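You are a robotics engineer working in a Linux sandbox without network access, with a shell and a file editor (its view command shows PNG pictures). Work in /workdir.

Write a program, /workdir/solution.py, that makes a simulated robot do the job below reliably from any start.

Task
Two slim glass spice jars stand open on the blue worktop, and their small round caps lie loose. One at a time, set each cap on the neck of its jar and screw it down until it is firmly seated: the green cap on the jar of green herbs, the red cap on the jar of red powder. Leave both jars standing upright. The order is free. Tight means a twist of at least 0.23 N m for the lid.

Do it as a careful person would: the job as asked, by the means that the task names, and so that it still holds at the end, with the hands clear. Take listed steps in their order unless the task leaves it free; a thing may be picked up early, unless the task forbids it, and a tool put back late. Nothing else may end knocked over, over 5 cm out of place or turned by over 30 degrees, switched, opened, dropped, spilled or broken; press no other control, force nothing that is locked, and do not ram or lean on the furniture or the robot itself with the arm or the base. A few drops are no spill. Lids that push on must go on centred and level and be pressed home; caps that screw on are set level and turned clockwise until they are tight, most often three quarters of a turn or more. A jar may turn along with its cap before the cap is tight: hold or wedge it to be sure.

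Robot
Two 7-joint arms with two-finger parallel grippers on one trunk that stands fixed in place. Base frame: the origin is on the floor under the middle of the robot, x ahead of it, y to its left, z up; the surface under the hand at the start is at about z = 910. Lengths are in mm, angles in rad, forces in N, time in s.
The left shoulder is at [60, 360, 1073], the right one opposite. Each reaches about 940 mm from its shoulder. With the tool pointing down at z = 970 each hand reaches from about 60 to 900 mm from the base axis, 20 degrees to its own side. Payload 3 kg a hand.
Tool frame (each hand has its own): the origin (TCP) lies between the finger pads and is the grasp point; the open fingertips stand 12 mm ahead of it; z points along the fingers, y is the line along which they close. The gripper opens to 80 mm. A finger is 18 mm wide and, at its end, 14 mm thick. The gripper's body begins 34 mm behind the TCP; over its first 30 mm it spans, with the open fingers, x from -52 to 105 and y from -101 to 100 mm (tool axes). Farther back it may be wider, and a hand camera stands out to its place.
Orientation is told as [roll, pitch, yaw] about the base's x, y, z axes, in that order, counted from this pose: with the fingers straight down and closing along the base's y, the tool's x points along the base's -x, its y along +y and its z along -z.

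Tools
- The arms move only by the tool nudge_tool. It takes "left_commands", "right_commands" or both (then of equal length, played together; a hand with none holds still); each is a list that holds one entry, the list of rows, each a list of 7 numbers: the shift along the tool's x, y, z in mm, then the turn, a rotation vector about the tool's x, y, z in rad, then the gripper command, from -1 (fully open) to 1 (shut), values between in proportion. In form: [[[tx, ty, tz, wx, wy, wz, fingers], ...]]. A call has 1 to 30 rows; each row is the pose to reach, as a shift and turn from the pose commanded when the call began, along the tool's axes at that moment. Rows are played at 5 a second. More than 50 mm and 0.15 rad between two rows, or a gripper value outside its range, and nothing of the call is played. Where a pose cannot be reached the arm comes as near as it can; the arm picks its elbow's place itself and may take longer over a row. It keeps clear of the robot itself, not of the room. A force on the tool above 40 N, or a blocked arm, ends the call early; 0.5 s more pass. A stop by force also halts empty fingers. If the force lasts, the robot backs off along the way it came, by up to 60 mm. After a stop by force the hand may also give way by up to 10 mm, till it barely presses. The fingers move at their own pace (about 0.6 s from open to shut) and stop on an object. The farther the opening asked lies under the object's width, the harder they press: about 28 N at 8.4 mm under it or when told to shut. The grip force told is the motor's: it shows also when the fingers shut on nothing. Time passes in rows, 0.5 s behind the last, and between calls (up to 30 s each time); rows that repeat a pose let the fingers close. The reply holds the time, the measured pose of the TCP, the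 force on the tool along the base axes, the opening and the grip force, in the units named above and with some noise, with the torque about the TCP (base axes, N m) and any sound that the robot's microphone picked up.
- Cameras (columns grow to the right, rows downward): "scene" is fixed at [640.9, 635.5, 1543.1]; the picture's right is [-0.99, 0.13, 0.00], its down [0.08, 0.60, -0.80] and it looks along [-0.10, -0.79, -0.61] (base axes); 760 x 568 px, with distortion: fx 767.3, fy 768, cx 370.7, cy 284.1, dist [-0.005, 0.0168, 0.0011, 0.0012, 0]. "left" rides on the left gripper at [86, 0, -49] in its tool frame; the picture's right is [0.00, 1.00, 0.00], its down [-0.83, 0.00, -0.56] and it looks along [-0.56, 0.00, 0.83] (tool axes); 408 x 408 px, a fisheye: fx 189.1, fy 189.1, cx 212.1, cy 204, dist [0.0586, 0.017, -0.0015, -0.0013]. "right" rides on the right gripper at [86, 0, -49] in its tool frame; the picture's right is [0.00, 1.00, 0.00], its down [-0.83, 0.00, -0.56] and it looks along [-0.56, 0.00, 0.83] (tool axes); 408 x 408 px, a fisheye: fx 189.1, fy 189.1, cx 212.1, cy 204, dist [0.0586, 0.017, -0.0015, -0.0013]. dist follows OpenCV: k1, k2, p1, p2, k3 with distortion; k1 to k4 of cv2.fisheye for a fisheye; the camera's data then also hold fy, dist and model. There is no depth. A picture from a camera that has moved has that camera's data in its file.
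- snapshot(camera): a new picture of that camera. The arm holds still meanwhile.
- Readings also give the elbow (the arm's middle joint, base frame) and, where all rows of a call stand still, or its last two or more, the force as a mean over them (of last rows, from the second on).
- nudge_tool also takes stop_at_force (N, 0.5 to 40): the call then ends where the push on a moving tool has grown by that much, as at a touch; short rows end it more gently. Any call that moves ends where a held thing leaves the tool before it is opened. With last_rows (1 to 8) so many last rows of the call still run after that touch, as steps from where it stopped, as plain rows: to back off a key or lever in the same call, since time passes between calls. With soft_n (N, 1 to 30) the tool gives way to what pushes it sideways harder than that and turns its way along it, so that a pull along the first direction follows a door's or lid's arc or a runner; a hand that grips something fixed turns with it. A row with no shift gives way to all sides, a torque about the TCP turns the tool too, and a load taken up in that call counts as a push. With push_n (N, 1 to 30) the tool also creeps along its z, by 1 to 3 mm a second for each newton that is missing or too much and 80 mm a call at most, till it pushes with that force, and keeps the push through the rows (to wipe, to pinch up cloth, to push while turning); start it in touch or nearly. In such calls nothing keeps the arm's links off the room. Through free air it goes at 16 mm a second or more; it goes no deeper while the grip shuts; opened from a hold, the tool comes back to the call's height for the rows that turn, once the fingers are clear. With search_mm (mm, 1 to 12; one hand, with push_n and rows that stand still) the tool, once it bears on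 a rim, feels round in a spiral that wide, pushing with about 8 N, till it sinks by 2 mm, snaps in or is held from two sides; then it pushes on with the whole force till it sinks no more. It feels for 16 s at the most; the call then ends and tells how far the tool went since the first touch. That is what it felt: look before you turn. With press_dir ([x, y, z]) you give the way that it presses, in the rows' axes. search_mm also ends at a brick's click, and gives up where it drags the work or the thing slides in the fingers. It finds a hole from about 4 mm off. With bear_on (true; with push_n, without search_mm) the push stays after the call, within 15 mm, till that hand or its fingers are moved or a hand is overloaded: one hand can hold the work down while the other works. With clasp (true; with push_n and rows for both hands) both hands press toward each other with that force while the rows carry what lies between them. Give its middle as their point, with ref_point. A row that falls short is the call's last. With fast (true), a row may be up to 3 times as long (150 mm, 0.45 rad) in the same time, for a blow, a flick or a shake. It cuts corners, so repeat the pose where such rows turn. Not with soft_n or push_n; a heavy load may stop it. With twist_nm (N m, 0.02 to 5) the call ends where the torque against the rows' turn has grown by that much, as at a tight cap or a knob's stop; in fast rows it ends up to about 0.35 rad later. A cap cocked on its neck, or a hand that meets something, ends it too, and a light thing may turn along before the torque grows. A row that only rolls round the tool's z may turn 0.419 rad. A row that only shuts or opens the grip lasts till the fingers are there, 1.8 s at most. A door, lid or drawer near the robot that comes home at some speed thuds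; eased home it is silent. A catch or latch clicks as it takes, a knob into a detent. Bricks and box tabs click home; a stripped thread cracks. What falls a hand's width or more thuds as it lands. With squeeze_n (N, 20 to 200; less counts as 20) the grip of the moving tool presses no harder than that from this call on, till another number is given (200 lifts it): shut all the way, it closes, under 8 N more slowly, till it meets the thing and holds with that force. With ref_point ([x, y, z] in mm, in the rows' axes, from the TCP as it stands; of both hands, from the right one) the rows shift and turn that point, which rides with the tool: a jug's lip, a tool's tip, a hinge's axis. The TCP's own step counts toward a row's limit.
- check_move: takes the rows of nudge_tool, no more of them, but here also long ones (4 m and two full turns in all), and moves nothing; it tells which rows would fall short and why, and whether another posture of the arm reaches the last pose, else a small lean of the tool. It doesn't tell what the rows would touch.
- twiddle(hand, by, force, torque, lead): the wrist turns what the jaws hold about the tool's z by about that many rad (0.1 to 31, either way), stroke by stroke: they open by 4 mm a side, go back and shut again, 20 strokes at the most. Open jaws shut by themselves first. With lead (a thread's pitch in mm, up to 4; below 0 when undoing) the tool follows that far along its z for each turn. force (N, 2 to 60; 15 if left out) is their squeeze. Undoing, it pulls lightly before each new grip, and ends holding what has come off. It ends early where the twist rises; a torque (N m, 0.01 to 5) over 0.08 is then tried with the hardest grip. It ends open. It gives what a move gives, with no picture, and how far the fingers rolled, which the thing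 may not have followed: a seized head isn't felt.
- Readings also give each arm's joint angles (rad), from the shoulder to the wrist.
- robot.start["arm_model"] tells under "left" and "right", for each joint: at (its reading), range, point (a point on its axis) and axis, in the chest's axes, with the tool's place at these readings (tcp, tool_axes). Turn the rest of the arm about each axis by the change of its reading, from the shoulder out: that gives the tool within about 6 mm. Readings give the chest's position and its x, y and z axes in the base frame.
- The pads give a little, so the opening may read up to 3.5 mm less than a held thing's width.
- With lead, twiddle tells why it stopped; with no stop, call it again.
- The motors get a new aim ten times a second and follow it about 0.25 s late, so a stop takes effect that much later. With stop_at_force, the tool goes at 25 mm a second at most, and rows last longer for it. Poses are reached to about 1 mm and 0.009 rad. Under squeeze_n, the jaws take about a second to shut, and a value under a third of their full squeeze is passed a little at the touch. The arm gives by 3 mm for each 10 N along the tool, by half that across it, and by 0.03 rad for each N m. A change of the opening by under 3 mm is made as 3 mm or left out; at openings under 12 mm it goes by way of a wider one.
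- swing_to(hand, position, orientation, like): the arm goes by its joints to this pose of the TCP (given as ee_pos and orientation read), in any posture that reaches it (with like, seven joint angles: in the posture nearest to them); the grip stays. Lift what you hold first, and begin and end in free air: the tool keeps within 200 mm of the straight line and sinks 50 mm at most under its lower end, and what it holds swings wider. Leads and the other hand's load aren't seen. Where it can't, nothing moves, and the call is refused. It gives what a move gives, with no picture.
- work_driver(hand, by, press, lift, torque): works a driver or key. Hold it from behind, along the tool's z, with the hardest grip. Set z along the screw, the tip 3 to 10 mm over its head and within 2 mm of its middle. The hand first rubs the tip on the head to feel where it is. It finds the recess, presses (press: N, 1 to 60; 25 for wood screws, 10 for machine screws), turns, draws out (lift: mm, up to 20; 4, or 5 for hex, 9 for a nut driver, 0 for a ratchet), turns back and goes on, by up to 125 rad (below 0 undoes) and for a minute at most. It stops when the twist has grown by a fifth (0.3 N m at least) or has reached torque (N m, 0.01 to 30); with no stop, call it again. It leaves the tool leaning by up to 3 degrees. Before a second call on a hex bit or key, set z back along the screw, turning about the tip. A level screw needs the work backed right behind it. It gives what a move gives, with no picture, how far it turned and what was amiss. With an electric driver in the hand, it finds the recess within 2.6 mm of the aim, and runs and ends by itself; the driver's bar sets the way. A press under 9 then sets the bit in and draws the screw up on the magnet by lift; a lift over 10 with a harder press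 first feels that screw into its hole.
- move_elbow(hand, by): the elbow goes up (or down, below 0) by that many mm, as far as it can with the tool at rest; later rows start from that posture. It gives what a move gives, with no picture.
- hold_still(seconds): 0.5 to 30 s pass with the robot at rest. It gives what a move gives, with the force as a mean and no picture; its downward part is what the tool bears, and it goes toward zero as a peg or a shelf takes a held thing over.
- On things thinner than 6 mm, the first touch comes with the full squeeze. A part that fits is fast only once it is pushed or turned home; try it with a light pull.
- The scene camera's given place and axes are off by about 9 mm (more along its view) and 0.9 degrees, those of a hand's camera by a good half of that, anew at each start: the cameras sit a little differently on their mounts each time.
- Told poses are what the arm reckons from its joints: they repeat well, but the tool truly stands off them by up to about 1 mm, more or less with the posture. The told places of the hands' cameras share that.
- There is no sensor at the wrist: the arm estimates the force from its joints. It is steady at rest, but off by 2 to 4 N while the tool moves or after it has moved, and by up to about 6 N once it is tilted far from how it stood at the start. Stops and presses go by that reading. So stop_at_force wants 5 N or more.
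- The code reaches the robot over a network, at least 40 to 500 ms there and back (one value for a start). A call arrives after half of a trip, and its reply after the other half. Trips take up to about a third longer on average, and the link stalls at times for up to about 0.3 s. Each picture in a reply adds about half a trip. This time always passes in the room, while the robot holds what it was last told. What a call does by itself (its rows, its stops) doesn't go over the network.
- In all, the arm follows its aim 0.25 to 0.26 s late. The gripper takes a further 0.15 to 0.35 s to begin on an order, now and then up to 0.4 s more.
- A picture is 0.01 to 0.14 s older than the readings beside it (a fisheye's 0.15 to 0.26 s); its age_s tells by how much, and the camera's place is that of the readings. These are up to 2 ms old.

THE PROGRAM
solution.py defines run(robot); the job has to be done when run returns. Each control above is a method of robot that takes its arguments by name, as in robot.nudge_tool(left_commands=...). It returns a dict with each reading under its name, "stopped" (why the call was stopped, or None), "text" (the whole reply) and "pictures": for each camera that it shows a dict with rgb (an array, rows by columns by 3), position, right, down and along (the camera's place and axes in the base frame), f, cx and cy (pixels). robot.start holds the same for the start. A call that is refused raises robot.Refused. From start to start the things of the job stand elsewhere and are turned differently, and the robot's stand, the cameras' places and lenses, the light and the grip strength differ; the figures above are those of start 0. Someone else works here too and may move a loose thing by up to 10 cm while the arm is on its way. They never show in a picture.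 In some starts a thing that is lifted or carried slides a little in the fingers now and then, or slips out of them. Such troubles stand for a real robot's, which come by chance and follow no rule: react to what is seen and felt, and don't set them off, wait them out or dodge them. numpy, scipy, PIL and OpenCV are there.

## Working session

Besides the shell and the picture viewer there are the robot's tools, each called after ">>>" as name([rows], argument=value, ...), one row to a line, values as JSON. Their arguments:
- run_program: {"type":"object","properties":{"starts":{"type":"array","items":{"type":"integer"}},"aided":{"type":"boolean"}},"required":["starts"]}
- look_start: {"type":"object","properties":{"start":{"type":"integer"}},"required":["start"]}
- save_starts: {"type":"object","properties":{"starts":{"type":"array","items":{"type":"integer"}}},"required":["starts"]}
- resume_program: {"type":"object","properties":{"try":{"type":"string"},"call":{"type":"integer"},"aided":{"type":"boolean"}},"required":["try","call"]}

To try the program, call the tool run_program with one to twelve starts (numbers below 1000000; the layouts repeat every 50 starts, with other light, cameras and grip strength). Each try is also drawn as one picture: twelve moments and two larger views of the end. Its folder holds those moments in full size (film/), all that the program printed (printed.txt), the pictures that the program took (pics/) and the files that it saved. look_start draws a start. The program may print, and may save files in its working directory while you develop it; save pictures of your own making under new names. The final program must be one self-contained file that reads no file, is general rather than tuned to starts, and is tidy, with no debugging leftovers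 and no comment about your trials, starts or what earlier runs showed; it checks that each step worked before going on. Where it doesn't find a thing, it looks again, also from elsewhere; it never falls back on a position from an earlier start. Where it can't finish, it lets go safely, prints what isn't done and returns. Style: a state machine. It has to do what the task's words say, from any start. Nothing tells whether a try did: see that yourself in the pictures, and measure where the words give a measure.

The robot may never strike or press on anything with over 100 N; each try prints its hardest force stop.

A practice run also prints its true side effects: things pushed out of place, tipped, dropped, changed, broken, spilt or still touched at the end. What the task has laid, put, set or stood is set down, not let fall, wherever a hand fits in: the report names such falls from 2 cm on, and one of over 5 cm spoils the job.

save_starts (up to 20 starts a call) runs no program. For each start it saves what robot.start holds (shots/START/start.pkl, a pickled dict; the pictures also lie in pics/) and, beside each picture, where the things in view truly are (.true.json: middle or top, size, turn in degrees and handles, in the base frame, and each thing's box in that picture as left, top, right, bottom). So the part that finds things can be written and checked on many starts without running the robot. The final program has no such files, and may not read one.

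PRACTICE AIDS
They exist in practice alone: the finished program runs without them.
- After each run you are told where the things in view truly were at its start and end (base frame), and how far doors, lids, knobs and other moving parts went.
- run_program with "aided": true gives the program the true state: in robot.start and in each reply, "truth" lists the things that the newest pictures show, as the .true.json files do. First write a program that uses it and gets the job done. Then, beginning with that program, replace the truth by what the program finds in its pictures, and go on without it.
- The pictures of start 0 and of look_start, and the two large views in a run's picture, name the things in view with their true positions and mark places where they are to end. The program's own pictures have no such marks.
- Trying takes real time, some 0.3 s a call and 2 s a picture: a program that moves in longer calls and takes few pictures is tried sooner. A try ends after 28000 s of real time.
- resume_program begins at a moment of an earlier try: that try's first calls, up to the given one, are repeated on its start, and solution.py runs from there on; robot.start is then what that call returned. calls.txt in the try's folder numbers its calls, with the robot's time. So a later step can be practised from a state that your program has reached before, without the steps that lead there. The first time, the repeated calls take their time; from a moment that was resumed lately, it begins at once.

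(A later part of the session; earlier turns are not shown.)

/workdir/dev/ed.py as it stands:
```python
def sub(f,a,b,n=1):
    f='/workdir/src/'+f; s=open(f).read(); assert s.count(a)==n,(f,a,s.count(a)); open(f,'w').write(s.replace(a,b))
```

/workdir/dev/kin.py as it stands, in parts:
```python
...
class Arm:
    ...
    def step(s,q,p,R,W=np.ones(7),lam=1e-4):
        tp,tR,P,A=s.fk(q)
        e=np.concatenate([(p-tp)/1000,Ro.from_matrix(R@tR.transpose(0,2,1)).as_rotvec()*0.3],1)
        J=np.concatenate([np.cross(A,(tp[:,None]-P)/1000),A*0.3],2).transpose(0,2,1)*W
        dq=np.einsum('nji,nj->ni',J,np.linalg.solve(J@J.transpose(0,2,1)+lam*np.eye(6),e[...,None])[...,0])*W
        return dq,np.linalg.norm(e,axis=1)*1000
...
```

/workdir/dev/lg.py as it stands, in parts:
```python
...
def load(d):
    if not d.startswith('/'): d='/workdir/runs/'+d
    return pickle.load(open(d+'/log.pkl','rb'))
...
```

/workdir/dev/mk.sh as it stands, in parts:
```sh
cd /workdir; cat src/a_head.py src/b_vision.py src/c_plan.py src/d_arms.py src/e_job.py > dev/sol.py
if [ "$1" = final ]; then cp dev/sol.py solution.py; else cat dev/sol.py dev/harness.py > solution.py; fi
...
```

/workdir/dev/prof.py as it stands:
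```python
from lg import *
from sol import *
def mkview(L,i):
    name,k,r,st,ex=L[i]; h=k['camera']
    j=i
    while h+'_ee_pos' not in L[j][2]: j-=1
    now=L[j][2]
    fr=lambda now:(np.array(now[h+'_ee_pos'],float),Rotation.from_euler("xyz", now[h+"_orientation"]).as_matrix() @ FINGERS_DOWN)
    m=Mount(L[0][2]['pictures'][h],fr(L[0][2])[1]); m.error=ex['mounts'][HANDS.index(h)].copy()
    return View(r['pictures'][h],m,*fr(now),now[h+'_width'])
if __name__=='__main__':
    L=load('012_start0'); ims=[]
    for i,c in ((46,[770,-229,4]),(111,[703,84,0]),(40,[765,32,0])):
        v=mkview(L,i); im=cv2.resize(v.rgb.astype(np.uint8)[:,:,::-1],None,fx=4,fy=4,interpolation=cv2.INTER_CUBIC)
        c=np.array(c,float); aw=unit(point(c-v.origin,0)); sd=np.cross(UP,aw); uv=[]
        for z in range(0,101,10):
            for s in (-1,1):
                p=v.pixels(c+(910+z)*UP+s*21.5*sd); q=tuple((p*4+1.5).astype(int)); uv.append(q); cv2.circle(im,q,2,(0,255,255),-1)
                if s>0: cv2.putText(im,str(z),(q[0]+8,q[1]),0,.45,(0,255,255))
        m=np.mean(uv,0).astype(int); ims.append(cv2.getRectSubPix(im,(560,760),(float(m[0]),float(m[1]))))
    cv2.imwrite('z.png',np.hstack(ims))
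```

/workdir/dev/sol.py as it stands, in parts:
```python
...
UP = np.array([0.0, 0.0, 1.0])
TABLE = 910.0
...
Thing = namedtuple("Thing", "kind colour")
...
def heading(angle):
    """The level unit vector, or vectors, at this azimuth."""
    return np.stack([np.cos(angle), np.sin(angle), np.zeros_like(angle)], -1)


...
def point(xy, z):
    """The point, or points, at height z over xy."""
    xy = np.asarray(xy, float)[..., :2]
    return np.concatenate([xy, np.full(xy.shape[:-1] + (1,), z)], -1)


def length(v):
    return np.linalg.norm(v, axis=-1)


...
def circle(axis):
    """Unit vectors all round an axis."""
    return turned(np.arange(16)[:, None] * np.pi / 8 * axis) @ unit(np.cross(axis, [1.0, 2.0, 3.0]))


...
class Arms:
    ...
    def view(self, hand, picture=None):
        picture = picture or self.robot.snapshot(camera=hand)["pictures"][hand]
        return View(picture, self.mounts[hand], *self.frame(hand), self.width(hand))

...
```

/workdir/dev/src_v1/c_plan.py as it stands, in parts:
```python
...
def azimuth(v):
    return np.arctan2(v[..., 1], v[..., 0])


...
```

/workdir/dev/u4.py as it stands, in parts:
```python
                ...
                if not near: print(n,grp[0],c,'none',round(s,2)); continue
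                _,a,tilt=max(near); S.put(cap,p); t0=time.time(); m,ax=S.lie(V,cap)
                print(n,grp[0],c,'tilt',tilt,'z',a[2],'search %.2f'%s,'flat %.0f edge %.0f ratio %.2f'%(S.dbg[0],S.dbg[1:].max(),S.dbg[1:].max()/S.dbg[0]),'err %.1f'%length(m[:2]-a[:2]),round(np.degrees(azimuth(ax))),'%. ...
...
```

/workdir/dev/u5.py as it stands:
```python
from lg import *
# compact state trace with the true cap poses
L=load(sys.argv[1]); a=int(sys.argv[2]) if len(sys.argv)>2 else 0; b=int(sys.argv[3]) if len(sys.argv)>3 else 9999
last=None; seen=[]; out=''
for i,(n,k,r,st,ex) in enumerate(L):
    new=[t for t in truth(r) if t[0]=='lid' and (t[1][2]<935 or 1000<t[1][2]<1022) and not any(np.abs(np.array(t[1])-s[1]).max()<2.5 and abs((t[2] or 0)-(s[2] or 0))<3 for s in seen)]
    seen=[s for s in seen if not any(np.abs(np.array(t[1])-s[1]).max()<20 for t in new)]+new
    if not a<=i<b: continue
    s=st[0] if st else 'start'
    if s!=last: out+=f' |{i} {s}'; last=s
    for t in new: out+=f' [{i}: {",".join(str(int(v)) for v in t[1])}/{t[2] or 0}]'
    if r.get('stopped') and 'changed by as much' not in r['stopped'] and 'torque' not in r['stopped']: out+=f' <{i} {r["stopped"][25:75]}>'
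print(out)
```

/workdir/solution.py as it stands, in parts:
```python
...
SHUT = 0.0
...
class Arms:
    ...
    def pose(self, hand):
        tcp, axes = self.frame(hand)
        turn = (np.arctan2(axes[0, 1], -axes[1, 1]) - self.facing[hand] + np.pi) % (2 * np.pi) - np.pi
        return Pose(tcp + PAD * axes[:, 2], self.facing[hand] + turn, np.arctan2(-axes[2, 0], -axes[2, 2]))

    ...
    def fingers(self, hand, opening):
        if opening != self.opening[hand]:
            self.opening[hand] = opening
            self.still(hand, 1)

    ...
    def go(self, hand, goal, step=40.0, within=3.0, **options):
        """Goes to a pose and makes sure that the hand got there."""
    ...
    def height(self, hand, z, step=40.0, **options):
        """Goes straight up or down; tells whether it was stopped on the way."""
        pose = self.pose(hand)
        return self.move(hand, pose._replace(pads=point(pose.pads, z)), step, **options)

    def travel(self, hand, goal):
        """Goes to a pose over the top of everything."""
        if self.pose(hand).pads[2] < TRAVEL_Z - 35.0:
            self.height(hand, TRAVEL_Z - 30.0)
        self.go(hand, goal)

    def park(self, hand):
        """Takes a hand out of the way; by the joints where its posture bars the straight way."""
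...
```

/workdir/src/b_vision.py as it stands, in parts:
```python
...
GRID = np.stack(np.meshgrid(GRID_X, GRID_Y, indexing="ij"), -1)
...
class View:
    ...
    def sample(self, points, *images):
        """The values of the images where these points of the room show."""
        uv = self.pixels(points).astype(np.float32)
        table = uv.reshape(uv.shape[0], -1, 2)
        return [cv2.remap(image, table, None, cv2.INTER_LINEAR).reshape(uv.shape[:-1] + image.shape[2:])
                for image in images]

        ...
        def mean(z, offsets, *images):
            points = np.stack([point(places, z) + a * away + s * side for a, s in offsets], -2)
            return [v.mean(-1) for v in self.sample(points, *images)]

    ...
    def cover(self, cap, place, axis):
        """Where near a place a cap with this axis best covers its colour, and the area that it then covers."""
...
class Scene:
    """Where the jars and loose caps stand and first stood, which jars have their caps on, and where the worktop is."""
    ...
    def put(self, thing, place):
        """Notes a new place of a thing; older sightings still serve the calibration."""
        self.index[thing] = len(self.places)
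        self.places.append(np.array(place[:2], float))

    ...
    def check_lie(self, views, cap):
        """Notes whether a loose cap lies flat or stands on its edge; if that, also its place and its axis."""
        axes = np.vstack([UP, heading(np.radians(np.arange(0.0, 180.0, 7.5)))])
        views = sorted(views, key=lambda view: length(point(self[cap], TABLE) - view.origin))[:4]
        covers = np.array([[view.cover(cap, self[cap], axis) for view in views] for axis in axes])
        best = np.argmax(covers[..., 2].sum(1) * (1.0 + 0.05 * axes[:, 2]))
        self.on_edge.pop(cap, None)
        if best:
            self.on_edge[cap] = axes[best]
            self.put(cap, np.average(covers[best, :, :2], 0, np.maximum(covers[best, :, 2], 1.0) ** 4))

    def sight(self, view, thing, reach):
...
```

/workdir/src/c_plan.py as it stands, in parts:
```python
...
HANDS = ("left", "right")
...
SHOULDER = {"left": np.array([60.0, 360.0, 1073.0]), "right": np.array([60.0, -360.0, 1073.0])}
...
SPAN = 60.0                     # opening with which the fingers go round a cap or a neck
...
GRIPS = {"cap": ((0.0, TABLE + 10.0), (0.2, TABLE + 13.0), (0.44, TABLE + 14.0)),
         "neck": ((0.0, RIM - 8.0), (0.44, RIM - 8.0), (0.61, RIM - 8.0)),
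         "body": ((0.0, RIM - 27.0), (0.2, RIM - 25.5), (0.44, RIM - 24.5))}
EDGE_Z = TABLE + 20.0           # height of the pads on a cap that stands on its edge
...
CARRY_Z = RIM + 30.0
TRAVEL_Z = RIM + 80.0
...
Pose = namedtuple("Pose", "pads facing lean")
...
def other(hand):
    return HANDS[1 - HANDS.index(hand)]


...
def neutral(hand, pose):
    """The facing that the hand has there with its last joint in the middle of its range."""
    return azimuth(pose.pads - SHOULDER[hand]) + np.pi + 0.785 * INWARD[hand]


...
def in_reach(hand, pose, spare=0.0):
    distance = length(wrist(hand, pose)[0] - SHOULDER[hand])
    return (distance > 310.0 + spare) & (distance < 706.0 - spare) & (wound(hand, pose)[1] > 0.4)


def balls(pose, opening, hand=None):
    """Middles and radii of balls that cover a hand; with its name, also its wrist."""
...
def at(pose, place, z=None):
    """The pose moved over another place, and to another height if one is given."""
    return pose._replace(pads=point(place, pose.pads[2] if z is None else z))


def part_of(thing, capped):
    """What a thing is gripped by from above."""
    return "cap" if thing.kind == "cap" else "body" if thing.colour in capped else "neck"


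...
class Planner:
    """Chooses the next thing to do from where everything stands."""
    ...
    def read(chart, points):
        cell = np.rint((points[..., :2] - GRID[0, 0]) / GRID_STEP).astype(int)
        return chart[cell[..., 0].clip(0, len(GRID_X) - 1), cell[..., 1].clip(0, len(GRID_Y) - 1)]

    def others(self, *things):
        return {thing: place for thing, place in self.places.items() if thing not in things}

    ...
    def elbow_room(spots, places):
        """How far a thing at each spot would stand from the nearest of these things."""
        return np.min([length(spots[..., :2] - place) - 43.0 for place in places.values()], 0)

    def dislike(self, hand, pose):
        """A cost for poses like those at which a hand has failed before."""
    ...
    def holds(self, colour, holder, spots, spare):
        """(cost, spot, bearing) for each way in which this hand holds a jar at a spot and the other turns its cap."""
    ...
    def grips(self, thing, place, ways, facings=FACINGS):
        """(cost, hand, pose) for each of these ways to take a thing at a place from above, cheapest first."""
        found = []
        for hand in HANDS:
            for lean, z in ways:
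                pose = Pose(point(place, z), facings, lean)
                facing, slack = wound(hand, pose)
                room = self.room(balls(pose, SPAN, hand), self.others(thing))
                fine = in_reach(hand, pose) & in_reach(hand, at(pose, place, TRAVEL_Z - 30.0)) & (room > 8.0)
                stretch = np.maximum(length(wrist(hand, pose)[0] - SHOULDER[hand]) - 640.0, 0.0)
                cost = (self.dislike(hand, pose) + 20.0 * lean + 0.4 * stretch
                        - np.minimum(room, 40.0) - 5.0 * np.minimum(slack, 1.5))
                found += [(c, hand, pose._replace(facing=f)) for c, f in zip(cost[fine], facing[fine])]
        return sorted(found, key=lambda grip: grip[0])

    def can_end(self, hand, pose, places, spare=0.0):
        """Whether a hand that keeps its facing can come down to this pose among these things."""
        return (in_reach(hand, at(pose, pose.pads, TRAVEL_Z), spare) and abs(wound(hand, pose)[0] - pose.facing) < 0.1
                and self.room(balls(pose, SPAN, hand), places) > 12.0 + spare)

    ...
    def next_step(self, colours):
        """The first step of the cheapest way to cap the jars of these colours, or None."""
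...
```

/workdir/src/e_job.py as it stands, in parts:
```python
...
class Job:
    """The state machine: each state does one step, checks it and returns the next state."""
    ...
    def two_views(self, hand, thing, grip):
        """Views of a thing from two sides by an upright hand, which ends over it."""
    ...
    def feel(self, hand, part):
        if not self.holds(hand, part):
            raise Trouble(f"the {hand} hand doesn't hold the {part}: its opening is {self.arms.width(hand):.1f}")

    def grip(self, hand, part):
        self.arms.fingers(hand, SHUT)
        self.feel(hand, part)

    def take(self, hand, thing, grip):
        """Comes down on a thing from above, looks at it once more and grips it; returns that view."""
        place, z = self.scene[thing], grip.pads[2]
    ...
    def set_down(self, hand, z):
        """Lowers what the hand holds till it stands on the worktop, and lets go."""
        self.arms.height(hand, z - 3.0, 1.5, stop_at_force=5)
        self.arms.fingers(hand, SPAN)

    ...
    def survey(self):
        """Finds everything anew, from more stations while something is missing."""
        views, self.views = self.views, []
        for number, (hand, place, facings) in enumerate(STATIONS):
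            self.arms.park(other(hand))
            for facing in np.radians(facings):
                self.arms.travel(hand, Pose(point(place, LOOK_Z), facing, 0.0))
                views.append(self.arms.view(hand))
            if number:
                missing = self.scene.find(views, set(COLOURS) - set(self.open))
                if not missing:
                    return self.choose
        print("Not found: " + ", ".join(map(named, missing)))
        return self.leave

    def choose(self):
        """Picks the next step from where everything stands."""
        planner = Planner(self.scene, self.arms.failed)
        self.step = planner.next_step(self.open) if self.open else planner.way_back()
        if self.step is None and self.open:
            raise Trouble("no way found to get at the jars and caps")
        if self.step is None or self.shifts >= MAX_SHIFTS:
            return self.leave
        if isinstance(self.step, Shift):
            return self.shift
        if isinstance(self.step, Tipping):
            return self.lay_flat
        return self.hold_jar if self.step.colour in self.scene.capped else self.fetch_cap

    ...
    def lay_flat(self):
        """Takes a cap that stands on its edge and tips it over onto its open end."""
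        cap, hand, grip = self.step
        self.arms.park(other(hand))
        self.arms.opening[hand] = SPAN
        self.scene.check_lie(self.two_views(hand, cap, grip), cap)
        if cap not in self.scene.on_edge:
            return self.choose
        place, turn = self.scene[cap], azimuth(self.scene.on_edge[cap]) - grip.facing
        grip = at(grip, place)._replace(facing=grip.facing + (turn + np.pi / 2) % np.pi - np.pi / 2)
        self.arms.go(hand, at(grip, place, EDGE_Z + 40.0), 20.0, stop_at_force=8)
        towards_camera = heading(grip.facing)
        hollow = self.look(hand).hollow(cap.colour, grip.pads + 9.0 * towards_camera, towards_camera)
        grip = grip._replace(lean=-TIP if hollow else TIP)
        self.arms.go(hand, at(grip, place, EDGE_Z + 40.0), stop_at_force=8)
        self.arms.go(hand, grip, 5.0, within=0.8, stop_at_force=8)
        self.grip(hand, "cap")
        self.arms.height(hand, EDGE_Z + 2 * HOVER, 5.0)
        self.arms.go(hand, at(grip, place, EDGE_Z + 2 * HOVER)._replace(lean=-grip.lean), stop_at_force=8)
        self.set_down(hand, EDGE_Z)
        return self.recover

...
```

View /workdir/dev/z.png

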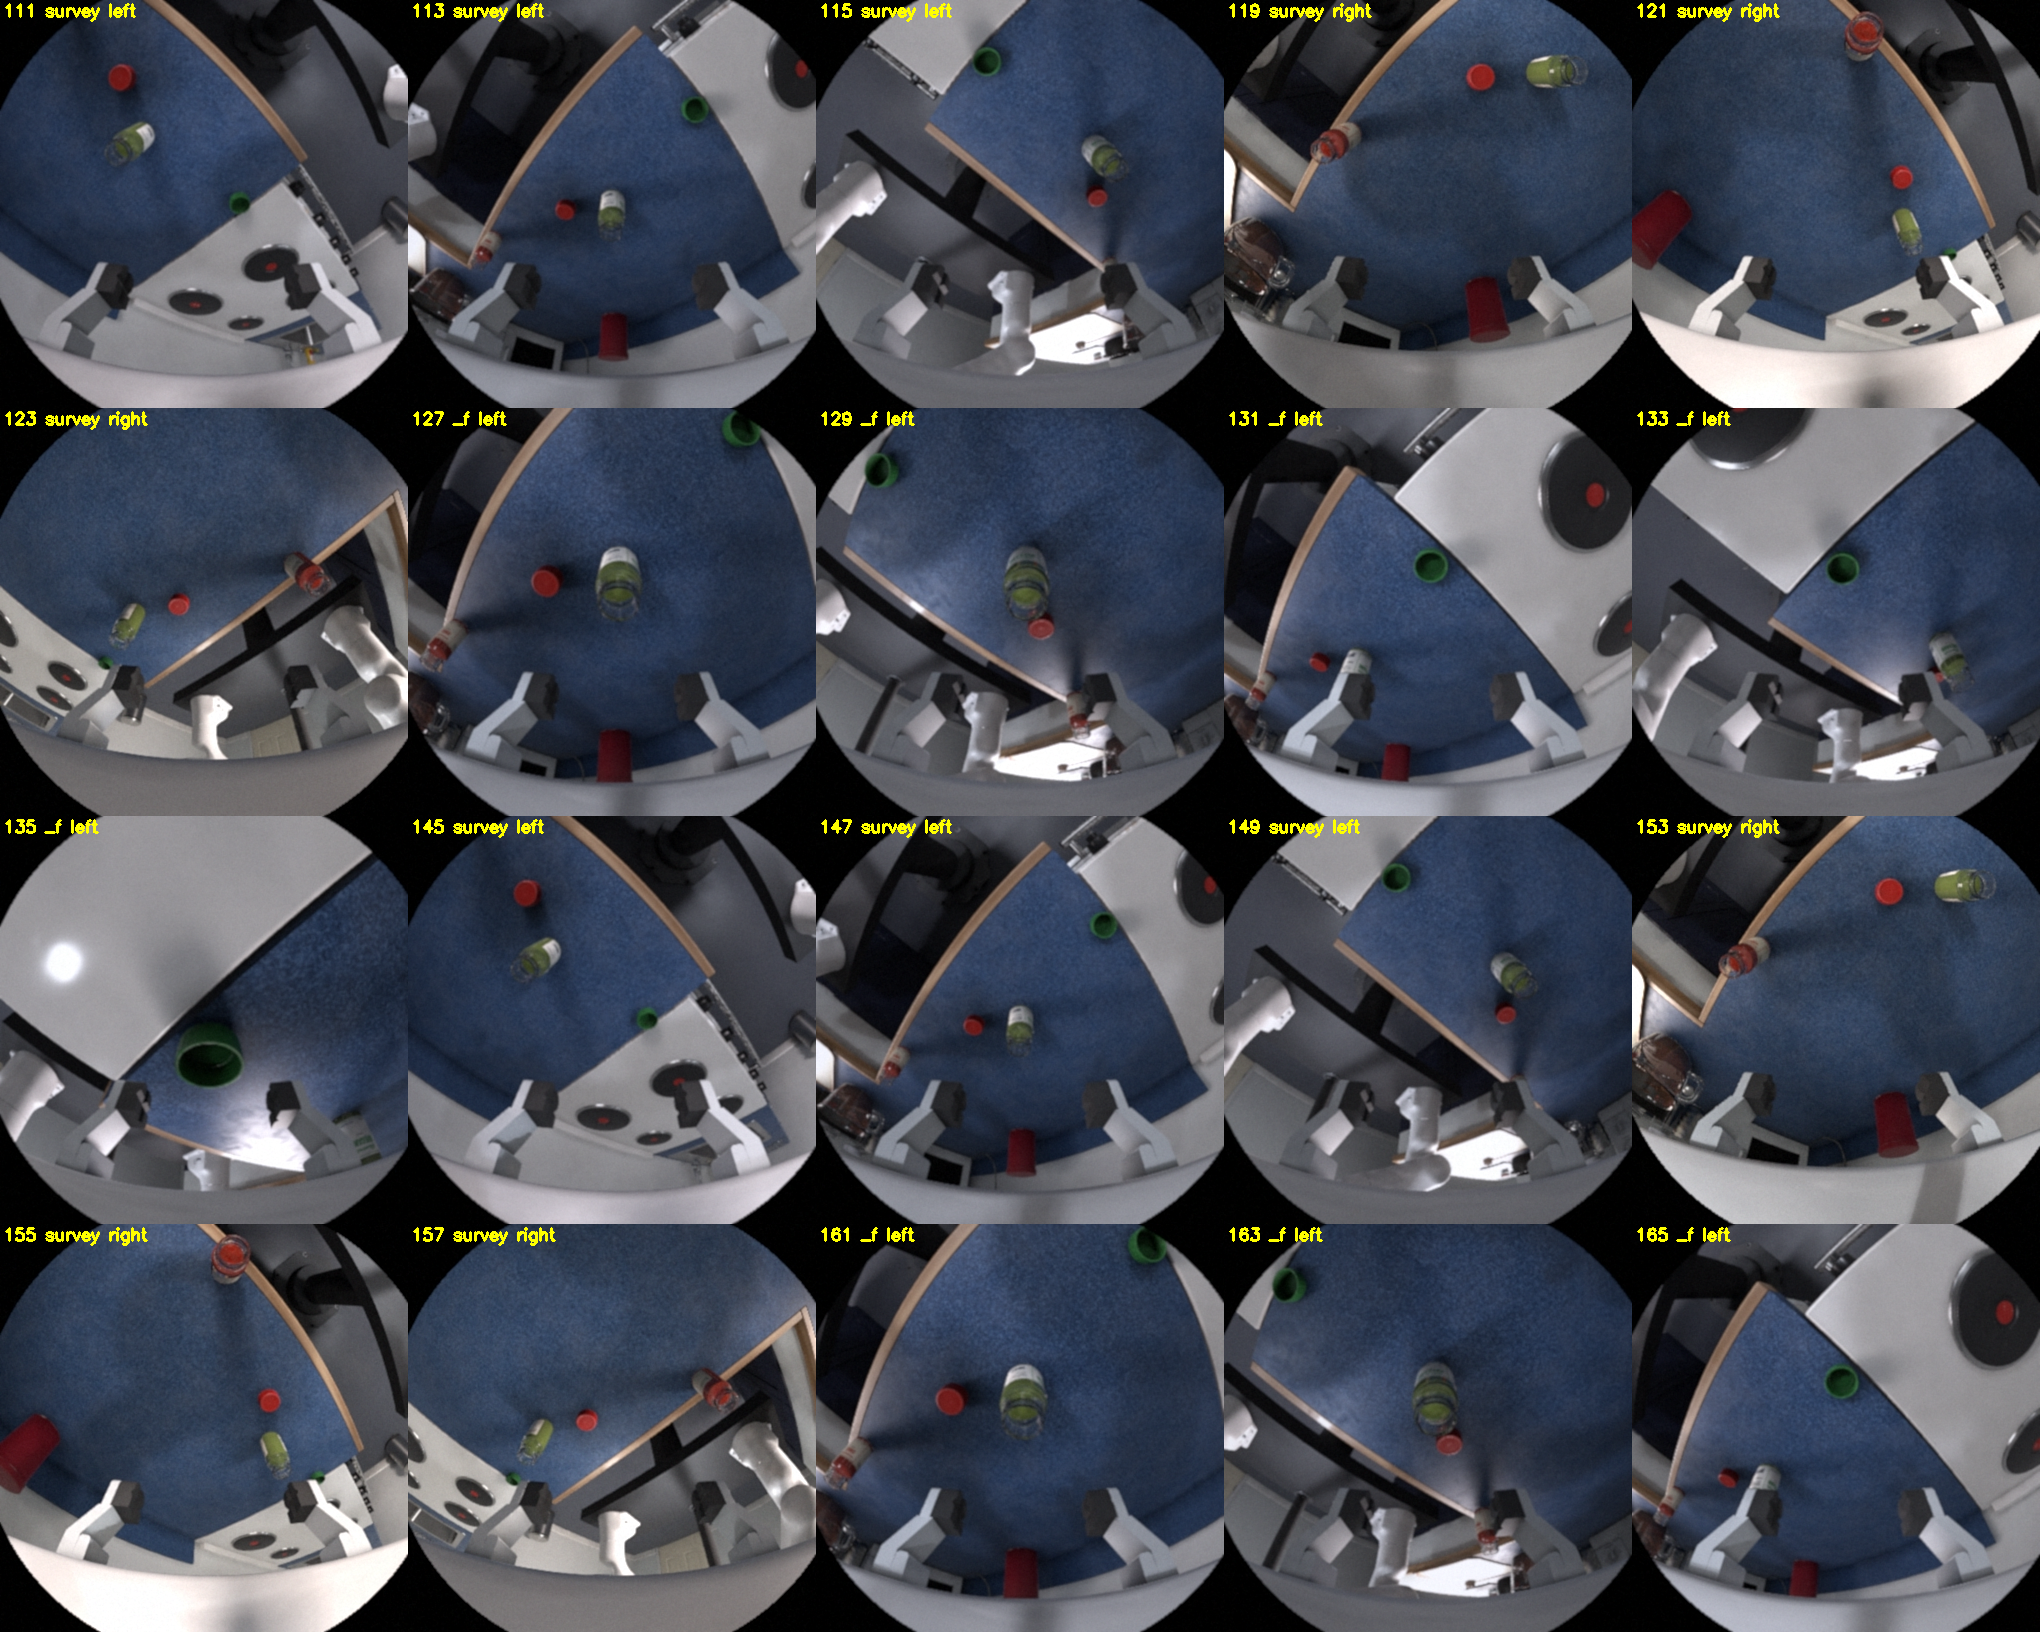

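```bash
cd /workdir/dev; cat > u6.py <<'E'
from prof import *
# planner charts after the survey that begins at call a
L=load(sys.argv[1]); upto=int(sys.argv[2]); S=Scene([]); 
for i in range(upto):
    if L[i][0]=='snapshot' and L[i][3][0]=='survey':
        view=mkview(L,i); blue, seen = view.sample(point(GRID, TABLE), view.blue, view.open); S.blue = np.maximum(S.blue, cv2.blur(blue * seen, (3, 3)))
for t,p in L[upto][4]['places'].items(): S.put(Thing(*t),p)
S.homes={Thing(*t):p for t,p in L[16][4]['places'].items()}
P=Planner(S,[]); print(P.places)
im=np.dstack([(S.blue*255).clip(0,255),(P.to_edge>0)*90,(P.to_clutter==0)*255]).astype(np.uint8)
im=cv2.resize(im,None,fx=3,fy=3,interpolation=cv2.INTER_NEAREST)
for t,p in P.places.items(): c=((p-GRID[0,0])/5*3).astype(int); cv2.circle(im,(int(c[1]),int(c[0])),12,(255,255,255),1)
v=[mkview(L,i).rgb.astype(np.uint8)[:,:,::-1] for i in range(upto-12,upto) if L[i][0]=='snapshot'][-2:]
cv2.imwrite('z.png',np.hstack([im[::-1,::-1]]+[cv2.resize(x,(im.shape[0],)*2) for x in v]))
for t in P.places:
    g=P.grips(t,P.places[t],GRIPS[part_of(t,set())]); print(t,len(g),[(h[0],round(np.degrees(p.facing)),p.lean) for _,h,p in g[:8]])
print(P.next_step(['green','red']))
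E
python u6.py 039_start0 306; python u6.py 039_start0 201
```

```text
{Thing(kind='cap', colour='green'): array([ 482.9, -513.6]), Thing(kind='cap', colour='red'): array([534.9, 185.4]), Thing(kind='jar', colour='green'): array([ 739.9, -259.6]), Thing(kind='jar', colour='red'): array([769.9,  99.6])}
Thing(kind='cap', colour='green') 51 [('r', 135, 0.0), ('r', 150, 0.0), ('r', 165, 0.0), ('r', 180, 0.0), ('r', 195, 0.0), ('r', 210, 0.0), ('r', 225, 0.0), ('r', 240, 0.0)]
Thing(kind='cap', colour='red') 107 [('l', 45, 0.0), ('l', 60, 0.0), ('l', 75, 0.0), ('l', 90, 0.0), ('l', 105, 0.0), ('l', 120, 0.0), ('l', 135, 0.0), ('l', 150, 0.0)]
Thing(kind='jar', colour='green') 47 [('r', 165, 0.0), ('r', 180, 0.0), ('r', 195, 0.0), ('r', 210, 0.0), ('r', 225, 0.0), ('r', 240, 0.0), ('r', 255, 0.0), ('r', 270, 0.0)]
Thing(kind='jar', colour='red') 56 [('l', 105, 0.44), ('l', 120, 0.44), ('l', 135, 0.44), ('l', 150, 0.44), ('l', 165, 0.44), ('l', 180, 0.44), ('l', 195, 0.44), ('l', 210, 0.44)]
Shift(thing=Thing(kind='jar', colour='green'), hand='right', grip=Pose(pads=array([ 739.9, -259.6, 1002. ]), facing=np.float64(2.8797932657906435), lean=0.0), path=[array([ 680., -200.])])
{Thing(kind='cap', colour='green'): array([ 482.9, -513.6]), Thing(kind='cap', colour='red'): array([569.9, -42.2]), Thing(kind='jar', colour='green'): array([ 648.1, -139.1]), Thing(kind='jar', colour='red'): array([650.3,  54.7])}
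Thing(kind='cap', colour='green') 51 [('r', 135, 0.0), ('r', 150, 0.0), ('r', 165, 0.0), ('r', 180, 0.0), ('r', 195, 0.0), ('r', 210, 0.0), ('r', 225, 0.0), ('r', 240, 0.0)]
Thing(kind='cap', colour='red') 42 [('l', 90, 0.0), ('r', 180, 0.2), ('l', 180, 0.2), ('r', 270, 0.0), ('r', 180, 0.44), ('l', 180, 0.44), ('r', 180, 0.0), ('l', 165, 0.44)]
Thing(kind='jar', colour='green') 80 [('r', 180, 0.0), ('r', 195, 0.0), ('r', 210, 0.0), ('r', 225, 0.0), ('r', 240, 0.0), ('r', 255, 0.0), ('r', 270, 0.0), ('r', 285, 0.0)]
Thing(kind='jar', colour='red') 100 [('l', 30, 0.0), ('l', 45, 0.0), ('l', 60, 0.0), ('l', 75, 0.0), ('l', 90, 0.0), ('l', 105, 0.0), ('l', 120, 0.0), ('l', 135, 0.0)]
Capping(colour='green', hand='right', grip=Pose(pads=array([ 482.9, -513.6,  920. ]), facing=np.float64(2.356194490192345), lean=0.0), holder='right', bearing=np.float64(1.8325957145940461))
```

View /workdir/dev/z.png

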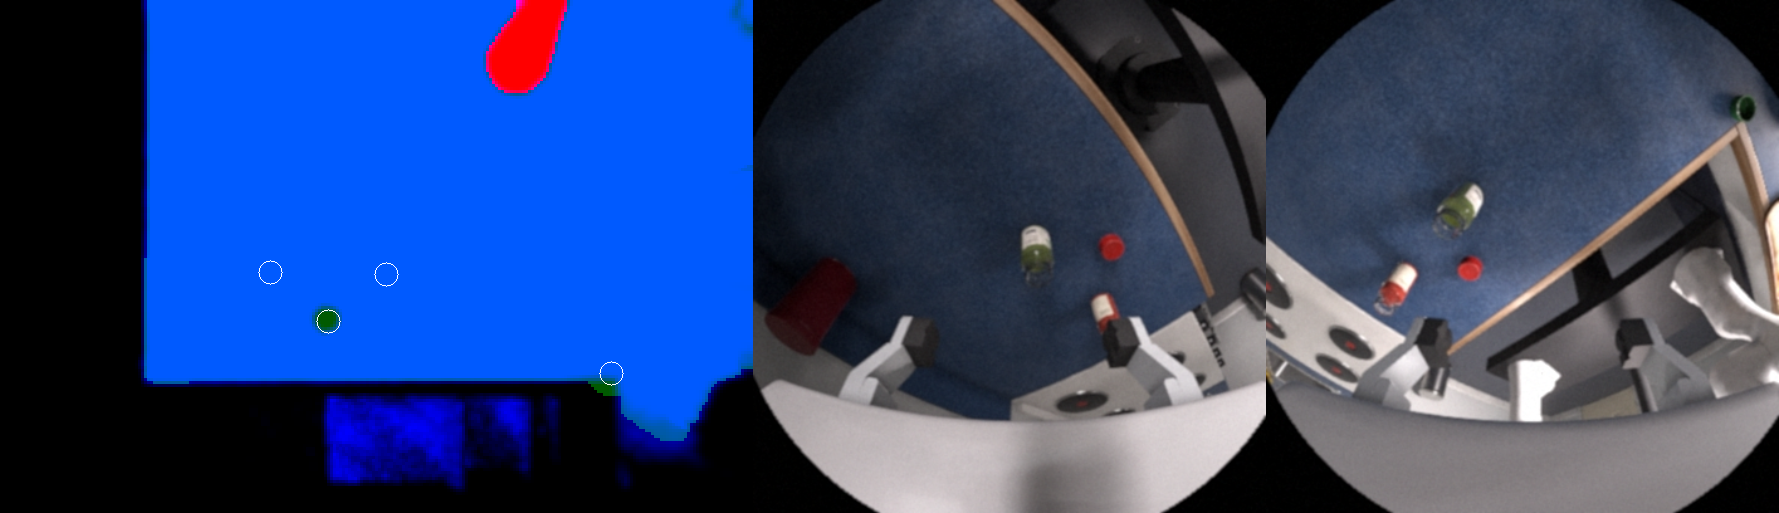

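```bash
cd /workdir/dev; python - <<'E'
s=open('u4.py').read()
s=s.replace("m,ax=S.lie(V,cap)","axes = np.vstack([UP, heading(np.radians(np.arange(0.0, 180.0, 7.5)))]); W=sorted(V,key=lambda v:length(point(p,TABLE)-v.origin))[:4]; S.dbg=np.array([[v.cover(cap,p,x)[2] for v in W] for x in axes]).mean(1); S.check_lie(V,cap); m=S[cap]; ax=S.on_edge.get(cap,UP)").replace("cnt<4","cnt<7")
open('u4.py','w').write(s)
E
python u4.py 039 | grep -v "tilt 0" 
```

```text
039_start0 188 green tilt 180 z 919.0 search 0.67 flat 182 edge 219 ratio 1.21 err 12.4 158 0.3s
039_start0 309 green tilt 180 z 919.0 search 0.68 flat 202 edge 231 ratio 1.14 err 12.1 15 0.3s
039_start3 45 green tilt 180 z 919.0 search 0.85 flat 908 edge 754 ratio 0.83 err 3.6 0 0.3s
039_start3 141 green tilt 180 z 919.0 search 0.83 flat 754 edge 657 ratio 0.87 err 3.6 0 0.3s
039_start6 111 green tilt 180 z 919.0 search 0.84 flat 861 edge 691 ratio 0.80 err 1.4 0 0.3s
039_start6 145 green tilt 180 z 919.0 search 0.84 flat 839 edge 676 ratio 0.80 err 1.4 0 0.3s
039_start6 176 green tilt 180 z 919.0 search 0.85 flat 844 edge 691 ratio 0.82 err 1.4 0 0.3s
039_start6 211 green tilt 180 z 919.0 search 0.85 flat 882 edge 643 ratio 0.73 err 1.4 0 0.3s
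```

```bash
cd /workdir/dev; cat > /tmp/e.py <<'E'
from ed import sub
sub('b_vision.py','''        """Notes whether a loose cap lies flat or stands on its edge; if that, also its place and its axis."""''','''        """Notes where a loose cap is and, if it stands on its edge, its axis."""''')
sub('b_vision.py','''        self.on_edge.pop(cap, None)
        if best:
            self.on_edge[cap] = axes[best]
            self.put(cap, np.average(covers[best, :, :2], 0, np.maximum(covers[best, :, 2], 1.0) ** 4))
''','''        self.put(cap, np.average(covers[best, :, :2], 0, np.maximum(covers[best, :, 2], 1.0) ** 2))
        self.on_edge.pop(cap, None)
        if best:
            self.on_edge[cap] = axes[best]
''')
sub('c_plan.py','''                cost = (self.dislike(hand, pose) + 20.0 * lean + 0.4 * stretch
                        - np.minimum(room, 40.0) - 5.0 * np.minimum(slack, 1.5))
''','''                tips = balls(pose, SPAN)[0][:, [0, 2]]
                off_top = np.maximum(15.0 - self.read(self.to_edge, tips).min(1), 0.0) * (thing.kind == "cap")
                cost = (self.dislike(hand, pose) + 20.0 * lean + 0.4 * stretch + 2.0 * off_top
                        - np.minimum(room, 40.0) - 5.0 * np.minimum(slack, 1.5))
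''')
sub('e_job.py','''        self.arms.fingers(hand, SHUT)
        self.feel(hand, part)
''','''        self.arms.fingers(hand, SHUT)
        if not self.holds(hand, part):
            self.arms.failed.append((hand, self.arms.pose(hand)))
        self.feel(hand, part)
''')
sub('e_job.py','''                if not missing:
                    return self.choose
''','''                if not missing:
                    return self.inspect
''')
sub('e_job.py','''    def choose(self):''','''    def inspect(self):
        """Takes a closer look at each cap that seems to stand on its edge."""
        for cap in list(self.scene.on_edge):
            above = Pose(point(self.scene[cap], TRAVEL_Z), 0.0, 0.0)
            hand = min(HANDS, key=lambda hand: length(SHOULDER[hand] - above.pads))
            self.arms.park(other(hand))
            self.scene.check_lie(self.two_views(hand, cap, above._replace(facing=neutral(hand, above))), cap)
        return self.choose

    def choose(self):''')
sub('e_job.py','''        self.scene.check_lie(self.two_views(hand, cap, grip), cap)
        if cap not in self.scene.on_edge:
            return self.choose
        place, turn = self.scene[cap], azimuth(self.scene.on_edge[cap]) - grip.facing
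        grip = at(grip, place)._replace(facing=grip.facing + (turn + np.pi / 2) % np.pi - np.pi / 2)
        self.arms.go(hand, at(grip, place, EDGE_Z + 40.0), 20.0, stop_at_force=8)
        towards_camera = heading(grip.facing)
''','''        self.arms.travel(hand, at(grip, place, TRAVEL_Z))
        self.arms.go(hand, at(grip, place, EDGE_Z + 40.0), 20.0, stop_at_force=8)
''')
sub('e_job.py','''        cap, hand, grip = self.step
''','''        cap, hand, grip = self.step
        place, towards_camera = self.scene[cap], heading(grip.facing)
''')
E
PYTHONPATH=. python /tmp/e.py; sh mk.sh; cat q4.py
cat > t_edge.py <<'E'
# fault injection: stand each cap on its edge first, go on until both are fetched again
import random
_done=set(); _got=[0]
_fetch=Job.fetch_cap
def _f(self):
    colour,hand,grip=self.step[:3]; cap=Thing('cap',colour); a=self.arms
    if _got[0]>=2:
        nxt=_fetch(self); print('fetched',nxt.__name__)
        if nxt.__name__=='turn_over': return nxt
        raise SystemExit
    if len(_done)>_got[0]:
        nxt=_fetch(self); print('fetched',nxt.__name__)
        if nxt.__name__=='turn_over': return nxt
        _got[0]+=1
        if _got[0]>=2: raise SystemExit
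        return self.recover
    P=Planner(self.scene,[]); place=self.scene[cap]
    ways=[(h,g) for _,h,g in P.grips(cap,place,[(0.44,TABLE+14)])]
    random.shuffle(ways)
    for h,g in ways:
        spots=[s for s in P.spots if P.elbow_room(s,P.others(cap))>random.choice([30,120]) and s[0]<700 and all(P.can_end(h,at(g,s,TABLE+30)._replace(lean=l),P.others(cap)) and in_reach(h,at(g,s,TABLE+30)._replace(lean=l),10) for l in (.44,0,-.87))]
        if spots: break
    spot=random.choice(spots); _done.add(len(_done))
    a.park(other(h)); a.opening[h]=SPAN; a.travel(h,at(g,place,TRAVEL_Z)); self.take(h,cap,g)
    a.height(h,CARRY_Z); a.go(h,at(g,spot,CARRY_Z)); a.go(h,at(g,spot,TABLE+50)); a.go(h,at(g,spot,TABLE+45)._replace(lean=-.87))
    self.set_down(h,TABLE+18); print('EDGE at',spot,round(np.degrees(g.facing))%180)
    a.height(h,TRAVEL_Z)
    return self.recover
_f.__name__='fetch_cap'; Job.fetch_cap=_f
_run=run
def run(robot):
    try: _run(robot)
    except SystemExit: pass
E
cat t_edge.py >> ../solution.py
```

```text
1338 solution.py
# re-run find on all logged surveys, from an uncalibrated start
from dsl import *
for name,E in runs(sys.argv[1] if len(sys.argv)>1 else '*'):
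    groups=[]; prev=None
    for e in E:
        if e['st'][0]=='survey':
            if prev is None or e['i']-prev>6: groups.append([])
            groups[-1].append(e); prev=e['i']
    for n,g in enumerate(groups):
        g=g[:6]
        if len(g)<6: continue
        ms={}; V=[]
        for e in g:
            v=mk(e); v.mount=ms.setdefault(e['h'],v.mount); V.append(v)
        if n==0:
            for m in ms.values(): m.error[:]=0
        S=Scene([ms['left'],ms['right']])
        tr={(t['name'][:3],*t['centre']) for e in g for t in e['truth']}
        miss=S.find(V,set()); o=''
        for t in S.index:
            d=min([length(np.array(q[1:3])-S[t]) for q in tr if q[0]==('lid' if t.kind=='cap' else 'spi')]); o+=' %s%s %.1f(%d)'%(t.colour[0],t.kind[0],d,sum(s.place==S.index[t] for s in S.sightings))
        ncap=sum(q[0]=='lid' and q[3]>990 for q in tr)
        idx=dict(S.index); S.index={}; sc=''
        for t in [Thing('cap',c) for c in COLOURS]+JARS:
            p,s=S.search(V,t)
            if t in idx: S.index[t]=idx[t]; sc+=' %.2f/%.2f'%(s,S.search(V,t)[1])
            else: sc+=' -/%.2f'%s
        if n==0 or miss or ncap!=len(S.capped): print(name,g[0]['i'],o,'|',sc,'MISS %s'%[tuple(m) for m in miss] if miss else '','CAPPED %s vs %d'%(S.capped,ncap) if ncap!=len(S.capped) else '')
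```

>>> run_program(starts=[3,24,33], aided=true)

```text
start 3: the program ran to its end; ended at 553 s after 247 calls; force stops 0; side effects: spice/cap is still touched; picture: runs/040_start3/film.png
truly, at the start (base frame, mm): spice jar middle [547.0, -54.0, 960.0], turned -154.0 degrees; spice jar middle [490.0, -267.0, 960.0], turned 178.0 degrees; lid middle [467.0, -180.0, 919.0], turned -90.0 degrees; lid middle [467.0, 20.0, 919.0], turned -90.0 degrees; batter bowl middle [377.0, -711.0, 978.0], turned -66.0 degrees
truly, at the end (base frame, mm): spice jar middle [547.0, -54.0, 960.0], turned -154.0 degrees; spice jar middle [490.0, -267.0, 960.0], turned 178.0 degrees; lid middle [547.0, -54.0, 1039.0], turned -101.0 degrees; lid middle [467.0, -180.0, 919.0], turned -90.0 degrees; cooker-side drawer middle [606.0, 80.0, 771.0], slid to 0.0 (shut 0.0, open 380.0); corner drawer middle [605.0, -285.0, 770.0], slid to 0.0 (shut 0.0, open 380.0); batter bowl middle [377.0, -711.0, 978.0], turned -66.0 degrees; cooker oven dial middle [448.0, 342.0, 857.0], turned to 0.0 degrees (shut 0.0, open 260.0)
truly, parts that move: cooker-side drawer slides from 0 (shut) to 380 (open) mm: 0 at the start, 0 to 0 on the way, 0 at the end; cooker oven dial turns from 0 (shut) to 260 (open) degrees: 0 at the start, 0 to 0 on the way, 0 at the end; cooker front right knob turns from 180 (shut) to 0 (open) degrees: 180 at the start, 180 to 180 on the way, 180 at the end; corner drawer slides from 0 (shut) to 380 (open) mm: 0 at the start, 0 to 0 on the way, 0 at the end; cooker back right knob turns from 180 (shut) to 0 (open) degrees: 180 at the start, 180 to 180 on the way, 180 at the end
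EDGE at [500. 100.] 0
fetched turn_over
fetched set_on
EDGE at [530. 190.] 150
fetched turn_over
fetched set_on

start 24: the program ran to its end; ended at 728 s after 317 calls; force stops 0; side effects: spice/cap is still touched; picture: runs/040_start24/film.png
truly, at the start (base frame, mm): spice jar middle [673.0, -15.0, 960.0], turned 91.0 degrees; spice jar middle [470.0, -257.0, 960.0], turned -24.0 degrees; lid middle [570.0, 80.0, 919.0], turned -90.0 degrees; cooker oven dial middle [498.0, 292.0, 857.0], turned to 0.0 degrees (shut 0.0, open 260.0); lid middle [570.0, -120.0, 919.0], turned -90.0 degrees; batter bowl middle [427.0, -760.0, 978.0], turned -66.0 degrees
truly, at the end (base frame, mm): spice jar middle [673.0, -15.0, 960.0], turned 91.0 degrees; spice jar middle [470.0, -257.0, 960.0], turned -24.0 degrees; lid middle [675.0, -14.0, 1040.0], turned -72.0 degrees; lid middle [570.0, -120.0, 919.0], turned -90.0 degrees; cooker-side drawer middle [655.0, 30.0, 771.0], slid to 0.0 (shut 0.0, open 380.0); cooker oven dial middle [498.0, 292.0, 857.0], turned to 0.0 degrees (shut 0.0, open 260.0); batter bowl middle [427.0, -760.0, 978.0], turned -66.0 degrees; corner drawer middle [655.0, -335.0, 770.0], slid to 0.0 (shut 0.0, open 380.0)
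truly, parts that move: cooker oven dial turns from 0 (shut) to 260 (open) degrees: 0 at the start, 0 to 0 on the way, 0 at the end; cooker-side drawer slides from 0 (shut) to 380 (open) mm: 0 at the start, 0 to 0 on the way, 0 at the end; cooker front right knob turns from 180 (shut) to 0 (open) degrees: 180 at the start, 180 to 180 on the way, 180 at the end; cooker back right knob turns from 180 (shut) to 0 (open) degrees: 180 at the start, 180 to 180 on the way, 180 at the end; corner drawer slides from 0 (shut) to 380 (open) mm: 0 at the start, 0 to 0 on the way, 0 at the end
EDGE at [560. 100.] 30
fetched turn_over
fetched set_on
EDGE at [ 590. -410.] 15
fetched turn_over
turn_over: the right hand didn't get to its place: stopped in row 8 (right hand): the held thing left the tool; the commanded pose is now the measured one
fetched turn_over
turn_over: the left hand didn't get the cap
fetched turn_over
fetched set_on

start 33: the program ran to its end; ended at 406 s after 183 calls; force stops 0; side effects: spice/cap is still touched; picture: runs/040_start33/film.png
truly, at the start (base frame, mm): spice jar middle [662.0, -193.0, 960.0], turned -120.0 degrees; spice jar middle [527.0, -251.0, 960.0], turned -72.0 degrees; lid middle [573.0, 20.0, 919.0], turned -90.0 degrees; lid middle [573.0, -180.0, 919.0], turned -90.0 degrees; batter bowl middle [477.0, -710.0, 978.0], turned -66.0 degrees
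truly, at the end (base frame, mm): spice jar middle [662.0, -193.0, 960.0], turned -120.0 degrees; spice jar middle [527.0, -251.0, 960.0], turned -72.0 degrees; lid middle [663.0, -193.0, 1038.0], turned 109.0 degrees; lid middle [656.0, -354.0, 919.0], turned 115.0 degrees; corner drawer middle [705.0, -285.0, 770.0], slid to 0.0 (shut 0.0, open 380.0); cooker-side drawer middle [705.0, 80.0, 771.0], slid to 0.0 (shut 0.0, open 380.0); cooker front right knob middle [548.0, 473.0, 857.0], turned to 180.0 degrees (shut 180.0, open 0.0); cooker oven dial middle [548.0, 342.0, 857.0], turned to 0.0 degrees (shut 0.0, open 260.0)
truly, parts that move: cooker oven dial turns from 0 (shut) to 260 (open) degrees: 0 at the start, 0 to 0 on the way, 0 at the end; cooker-side drawer slides from 0 (shut) to 380 (open) mm: 0 at the start, 0 to 0 on the way, 0 at the end; cooker front right knob turns from 180 (shut) to 0 (open) degrees: 180 at the start, 180 to 180 on the way, 180 at the end; cooker back right knob turns from 180 (shut) to 0 (open) degrees: 180 at the start, 180 to 180 on the way, 180 at the end; corner drawer slides from 0 (shut) to 380 (open) mm: 0 at the start, 0 to 0 on the way, 0 at the end; microwave timer dial turns from 0 (shut) to 270 (open) degrees: 0 at the start, 0 to 0 on the way, 0 at the end; microwave power dial turns from -60 (shut) to 60 (open) degrees: 60 at the start, 60 to 60 on the way, 60 at the end
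EDGE at [ 650. -320.] 120
fetched set_on
EDGE at [ 620. -440.] 150
fetched turn_over
fetched set_on
```

```bash
cd /workdir/dev; for s in 3 24 33; do echo == $s; python u5.py 040_start$s; done; python lg.py 040_start3 24 40 | cut -c1-200
```

```text
== 3
 |0 start [0: 467,-180,919/0] [0: 467,20,919/0] |1 survey |16 _f [29: 497,100,931/75] [30: 527,100,919/180] |32 recover |33 survey |47 _f |64 turn_over |81 recover [83: 618,70,928/1] [84: 618,70,919/1] |88 survey |102 _f |120 recover [122: 619,70,930/0] [123: 619,70,919/0] |128 survey |142 _f [154: 526,192,931/75] [155: 555,175,919/180] |157 recover |158 survey |172 _f |189 turn_over |206 recover [208: 619,70,929/0] [209: 619,70,919/0] |213 survey |227 _f
== 24
 |0 start [0: 570,80,919/0] [0: 570,-120,919/0] |1 survey |16 _f [28: 555,96,931/68] [29: 597,115,919/180] |31 recover |32 survey |46 _f |62 turn_over |79 recover [81: 529,41,928/0] [82: 530,41,919/0] |86 survey |100 _f |118 recover [120: 529,40,929/0] [121: 530,40,919/0] |126 survey |140 _f [151: 587,-410,931/75] [152: 625,-402,919/180] |154 recover |155 survey |169 _f |183 turn_over [184: 582,-206,919/180] <184 and): the held thing left the tool; the commanded > |185 recover |187 survey |201 _f |216 turn_over [218: 563,93,923/177] <218  held thing left the tool; the commanded pose is n> [219: 566,91,919/180] |231 recover |233 survey |247 _f |263 turn_over |278 recover [280: 530,40,927/0] [281: 531,40,919/0] |285 survey |299 _f
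== 33
 |0 start [0: 573,20,919/0] [0: 573,-180,919/0] |1 survey |16 _f [27: 647,-316,931/74] [28: 656,-354,919/180] |30 recover |31 survey |45 _f |62 recover [64: 573,20,927/0] [65: 574,20,919/0] |69 survey |83 _f [94: 625,-444,931/72] [95: 596,-430,919/180] |97 recover |99 survey |113 _f |128 turn_over |143 recover [146: 591,10,928/0] [147: 591,10,919/0] [148: 596,1,919/0] |152 survey |167 _f
   STEP Capping(colour='green', hand='left', grip=Pose(pads=([465.99402649,  19.08327157, 920.        ]), facing=(1.5707963267948966), lean=0.0), holder='left', bearing=(4.71238898038469))
24 _f/take/grip/fingers l t54 [464.6  19.5 926.4] F [-1.  1.  1.] w 38.5  lid[467,19,919] 
25 _f/height l t55 [ 464.4   19.3 1043.7] F [-1.  2. -0.] w 38.5  lid[467,19,1036] 
26 _f/go l t56 [ 498.   100.2 1042.9] F [ 1.  0. -1.] w 38.5  lid[500,100,1036] 
27 _f/go l t57 [498.9  99.4 964.1] F [-1.  2.  2.] w 38.5  lid[501,99,957] 
28 _f/go l t60 [503.1 101.  955.6] F [-1. -2.  0.] w 38.5  lid[497,101,951]/75 
29 _f/set_down/height l t64 [503.2 100.4 935.1] F [-2. -1. -0.] w 38.5 row 17 (left hand): touch as  lid[497,100,931]/75 
30 _f/set_down/fingers l t66 [503.2 100.4 935.1] F [-2. -1. -0.] w 60.5  lid[527,100,919]/180 
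31 _f/height l t67 [ 502.8  101.5 1092.4] F [-2. -2.  1.] w 60.5   
32 recover/clear_hands/park/travel/go l t70 [ 330.6  429.6 1203.8] F [-1. -0. -0.] w 60.5   
33 survey/travel/go l t73 [ 550.2   70.  1172.5] F [ 1.  2. -0.] w 60.5   
34 survey PIC l 
35 survey/travel/go l t77 [ 550.6   70.2 1173.1] F [-2.  1.  1.] w 60.5   
36 survey PIC l 
37 survey/travel/go l t80 [ 549.4   70.2 1173.9] F [ 0. -0. -1.] w 60.5   
38 survey PIC l 
39 survey/park/travel/go l t84 [ 438.9  248.8 1189.4] F [-1. -1. -1.] w 60.5   
```

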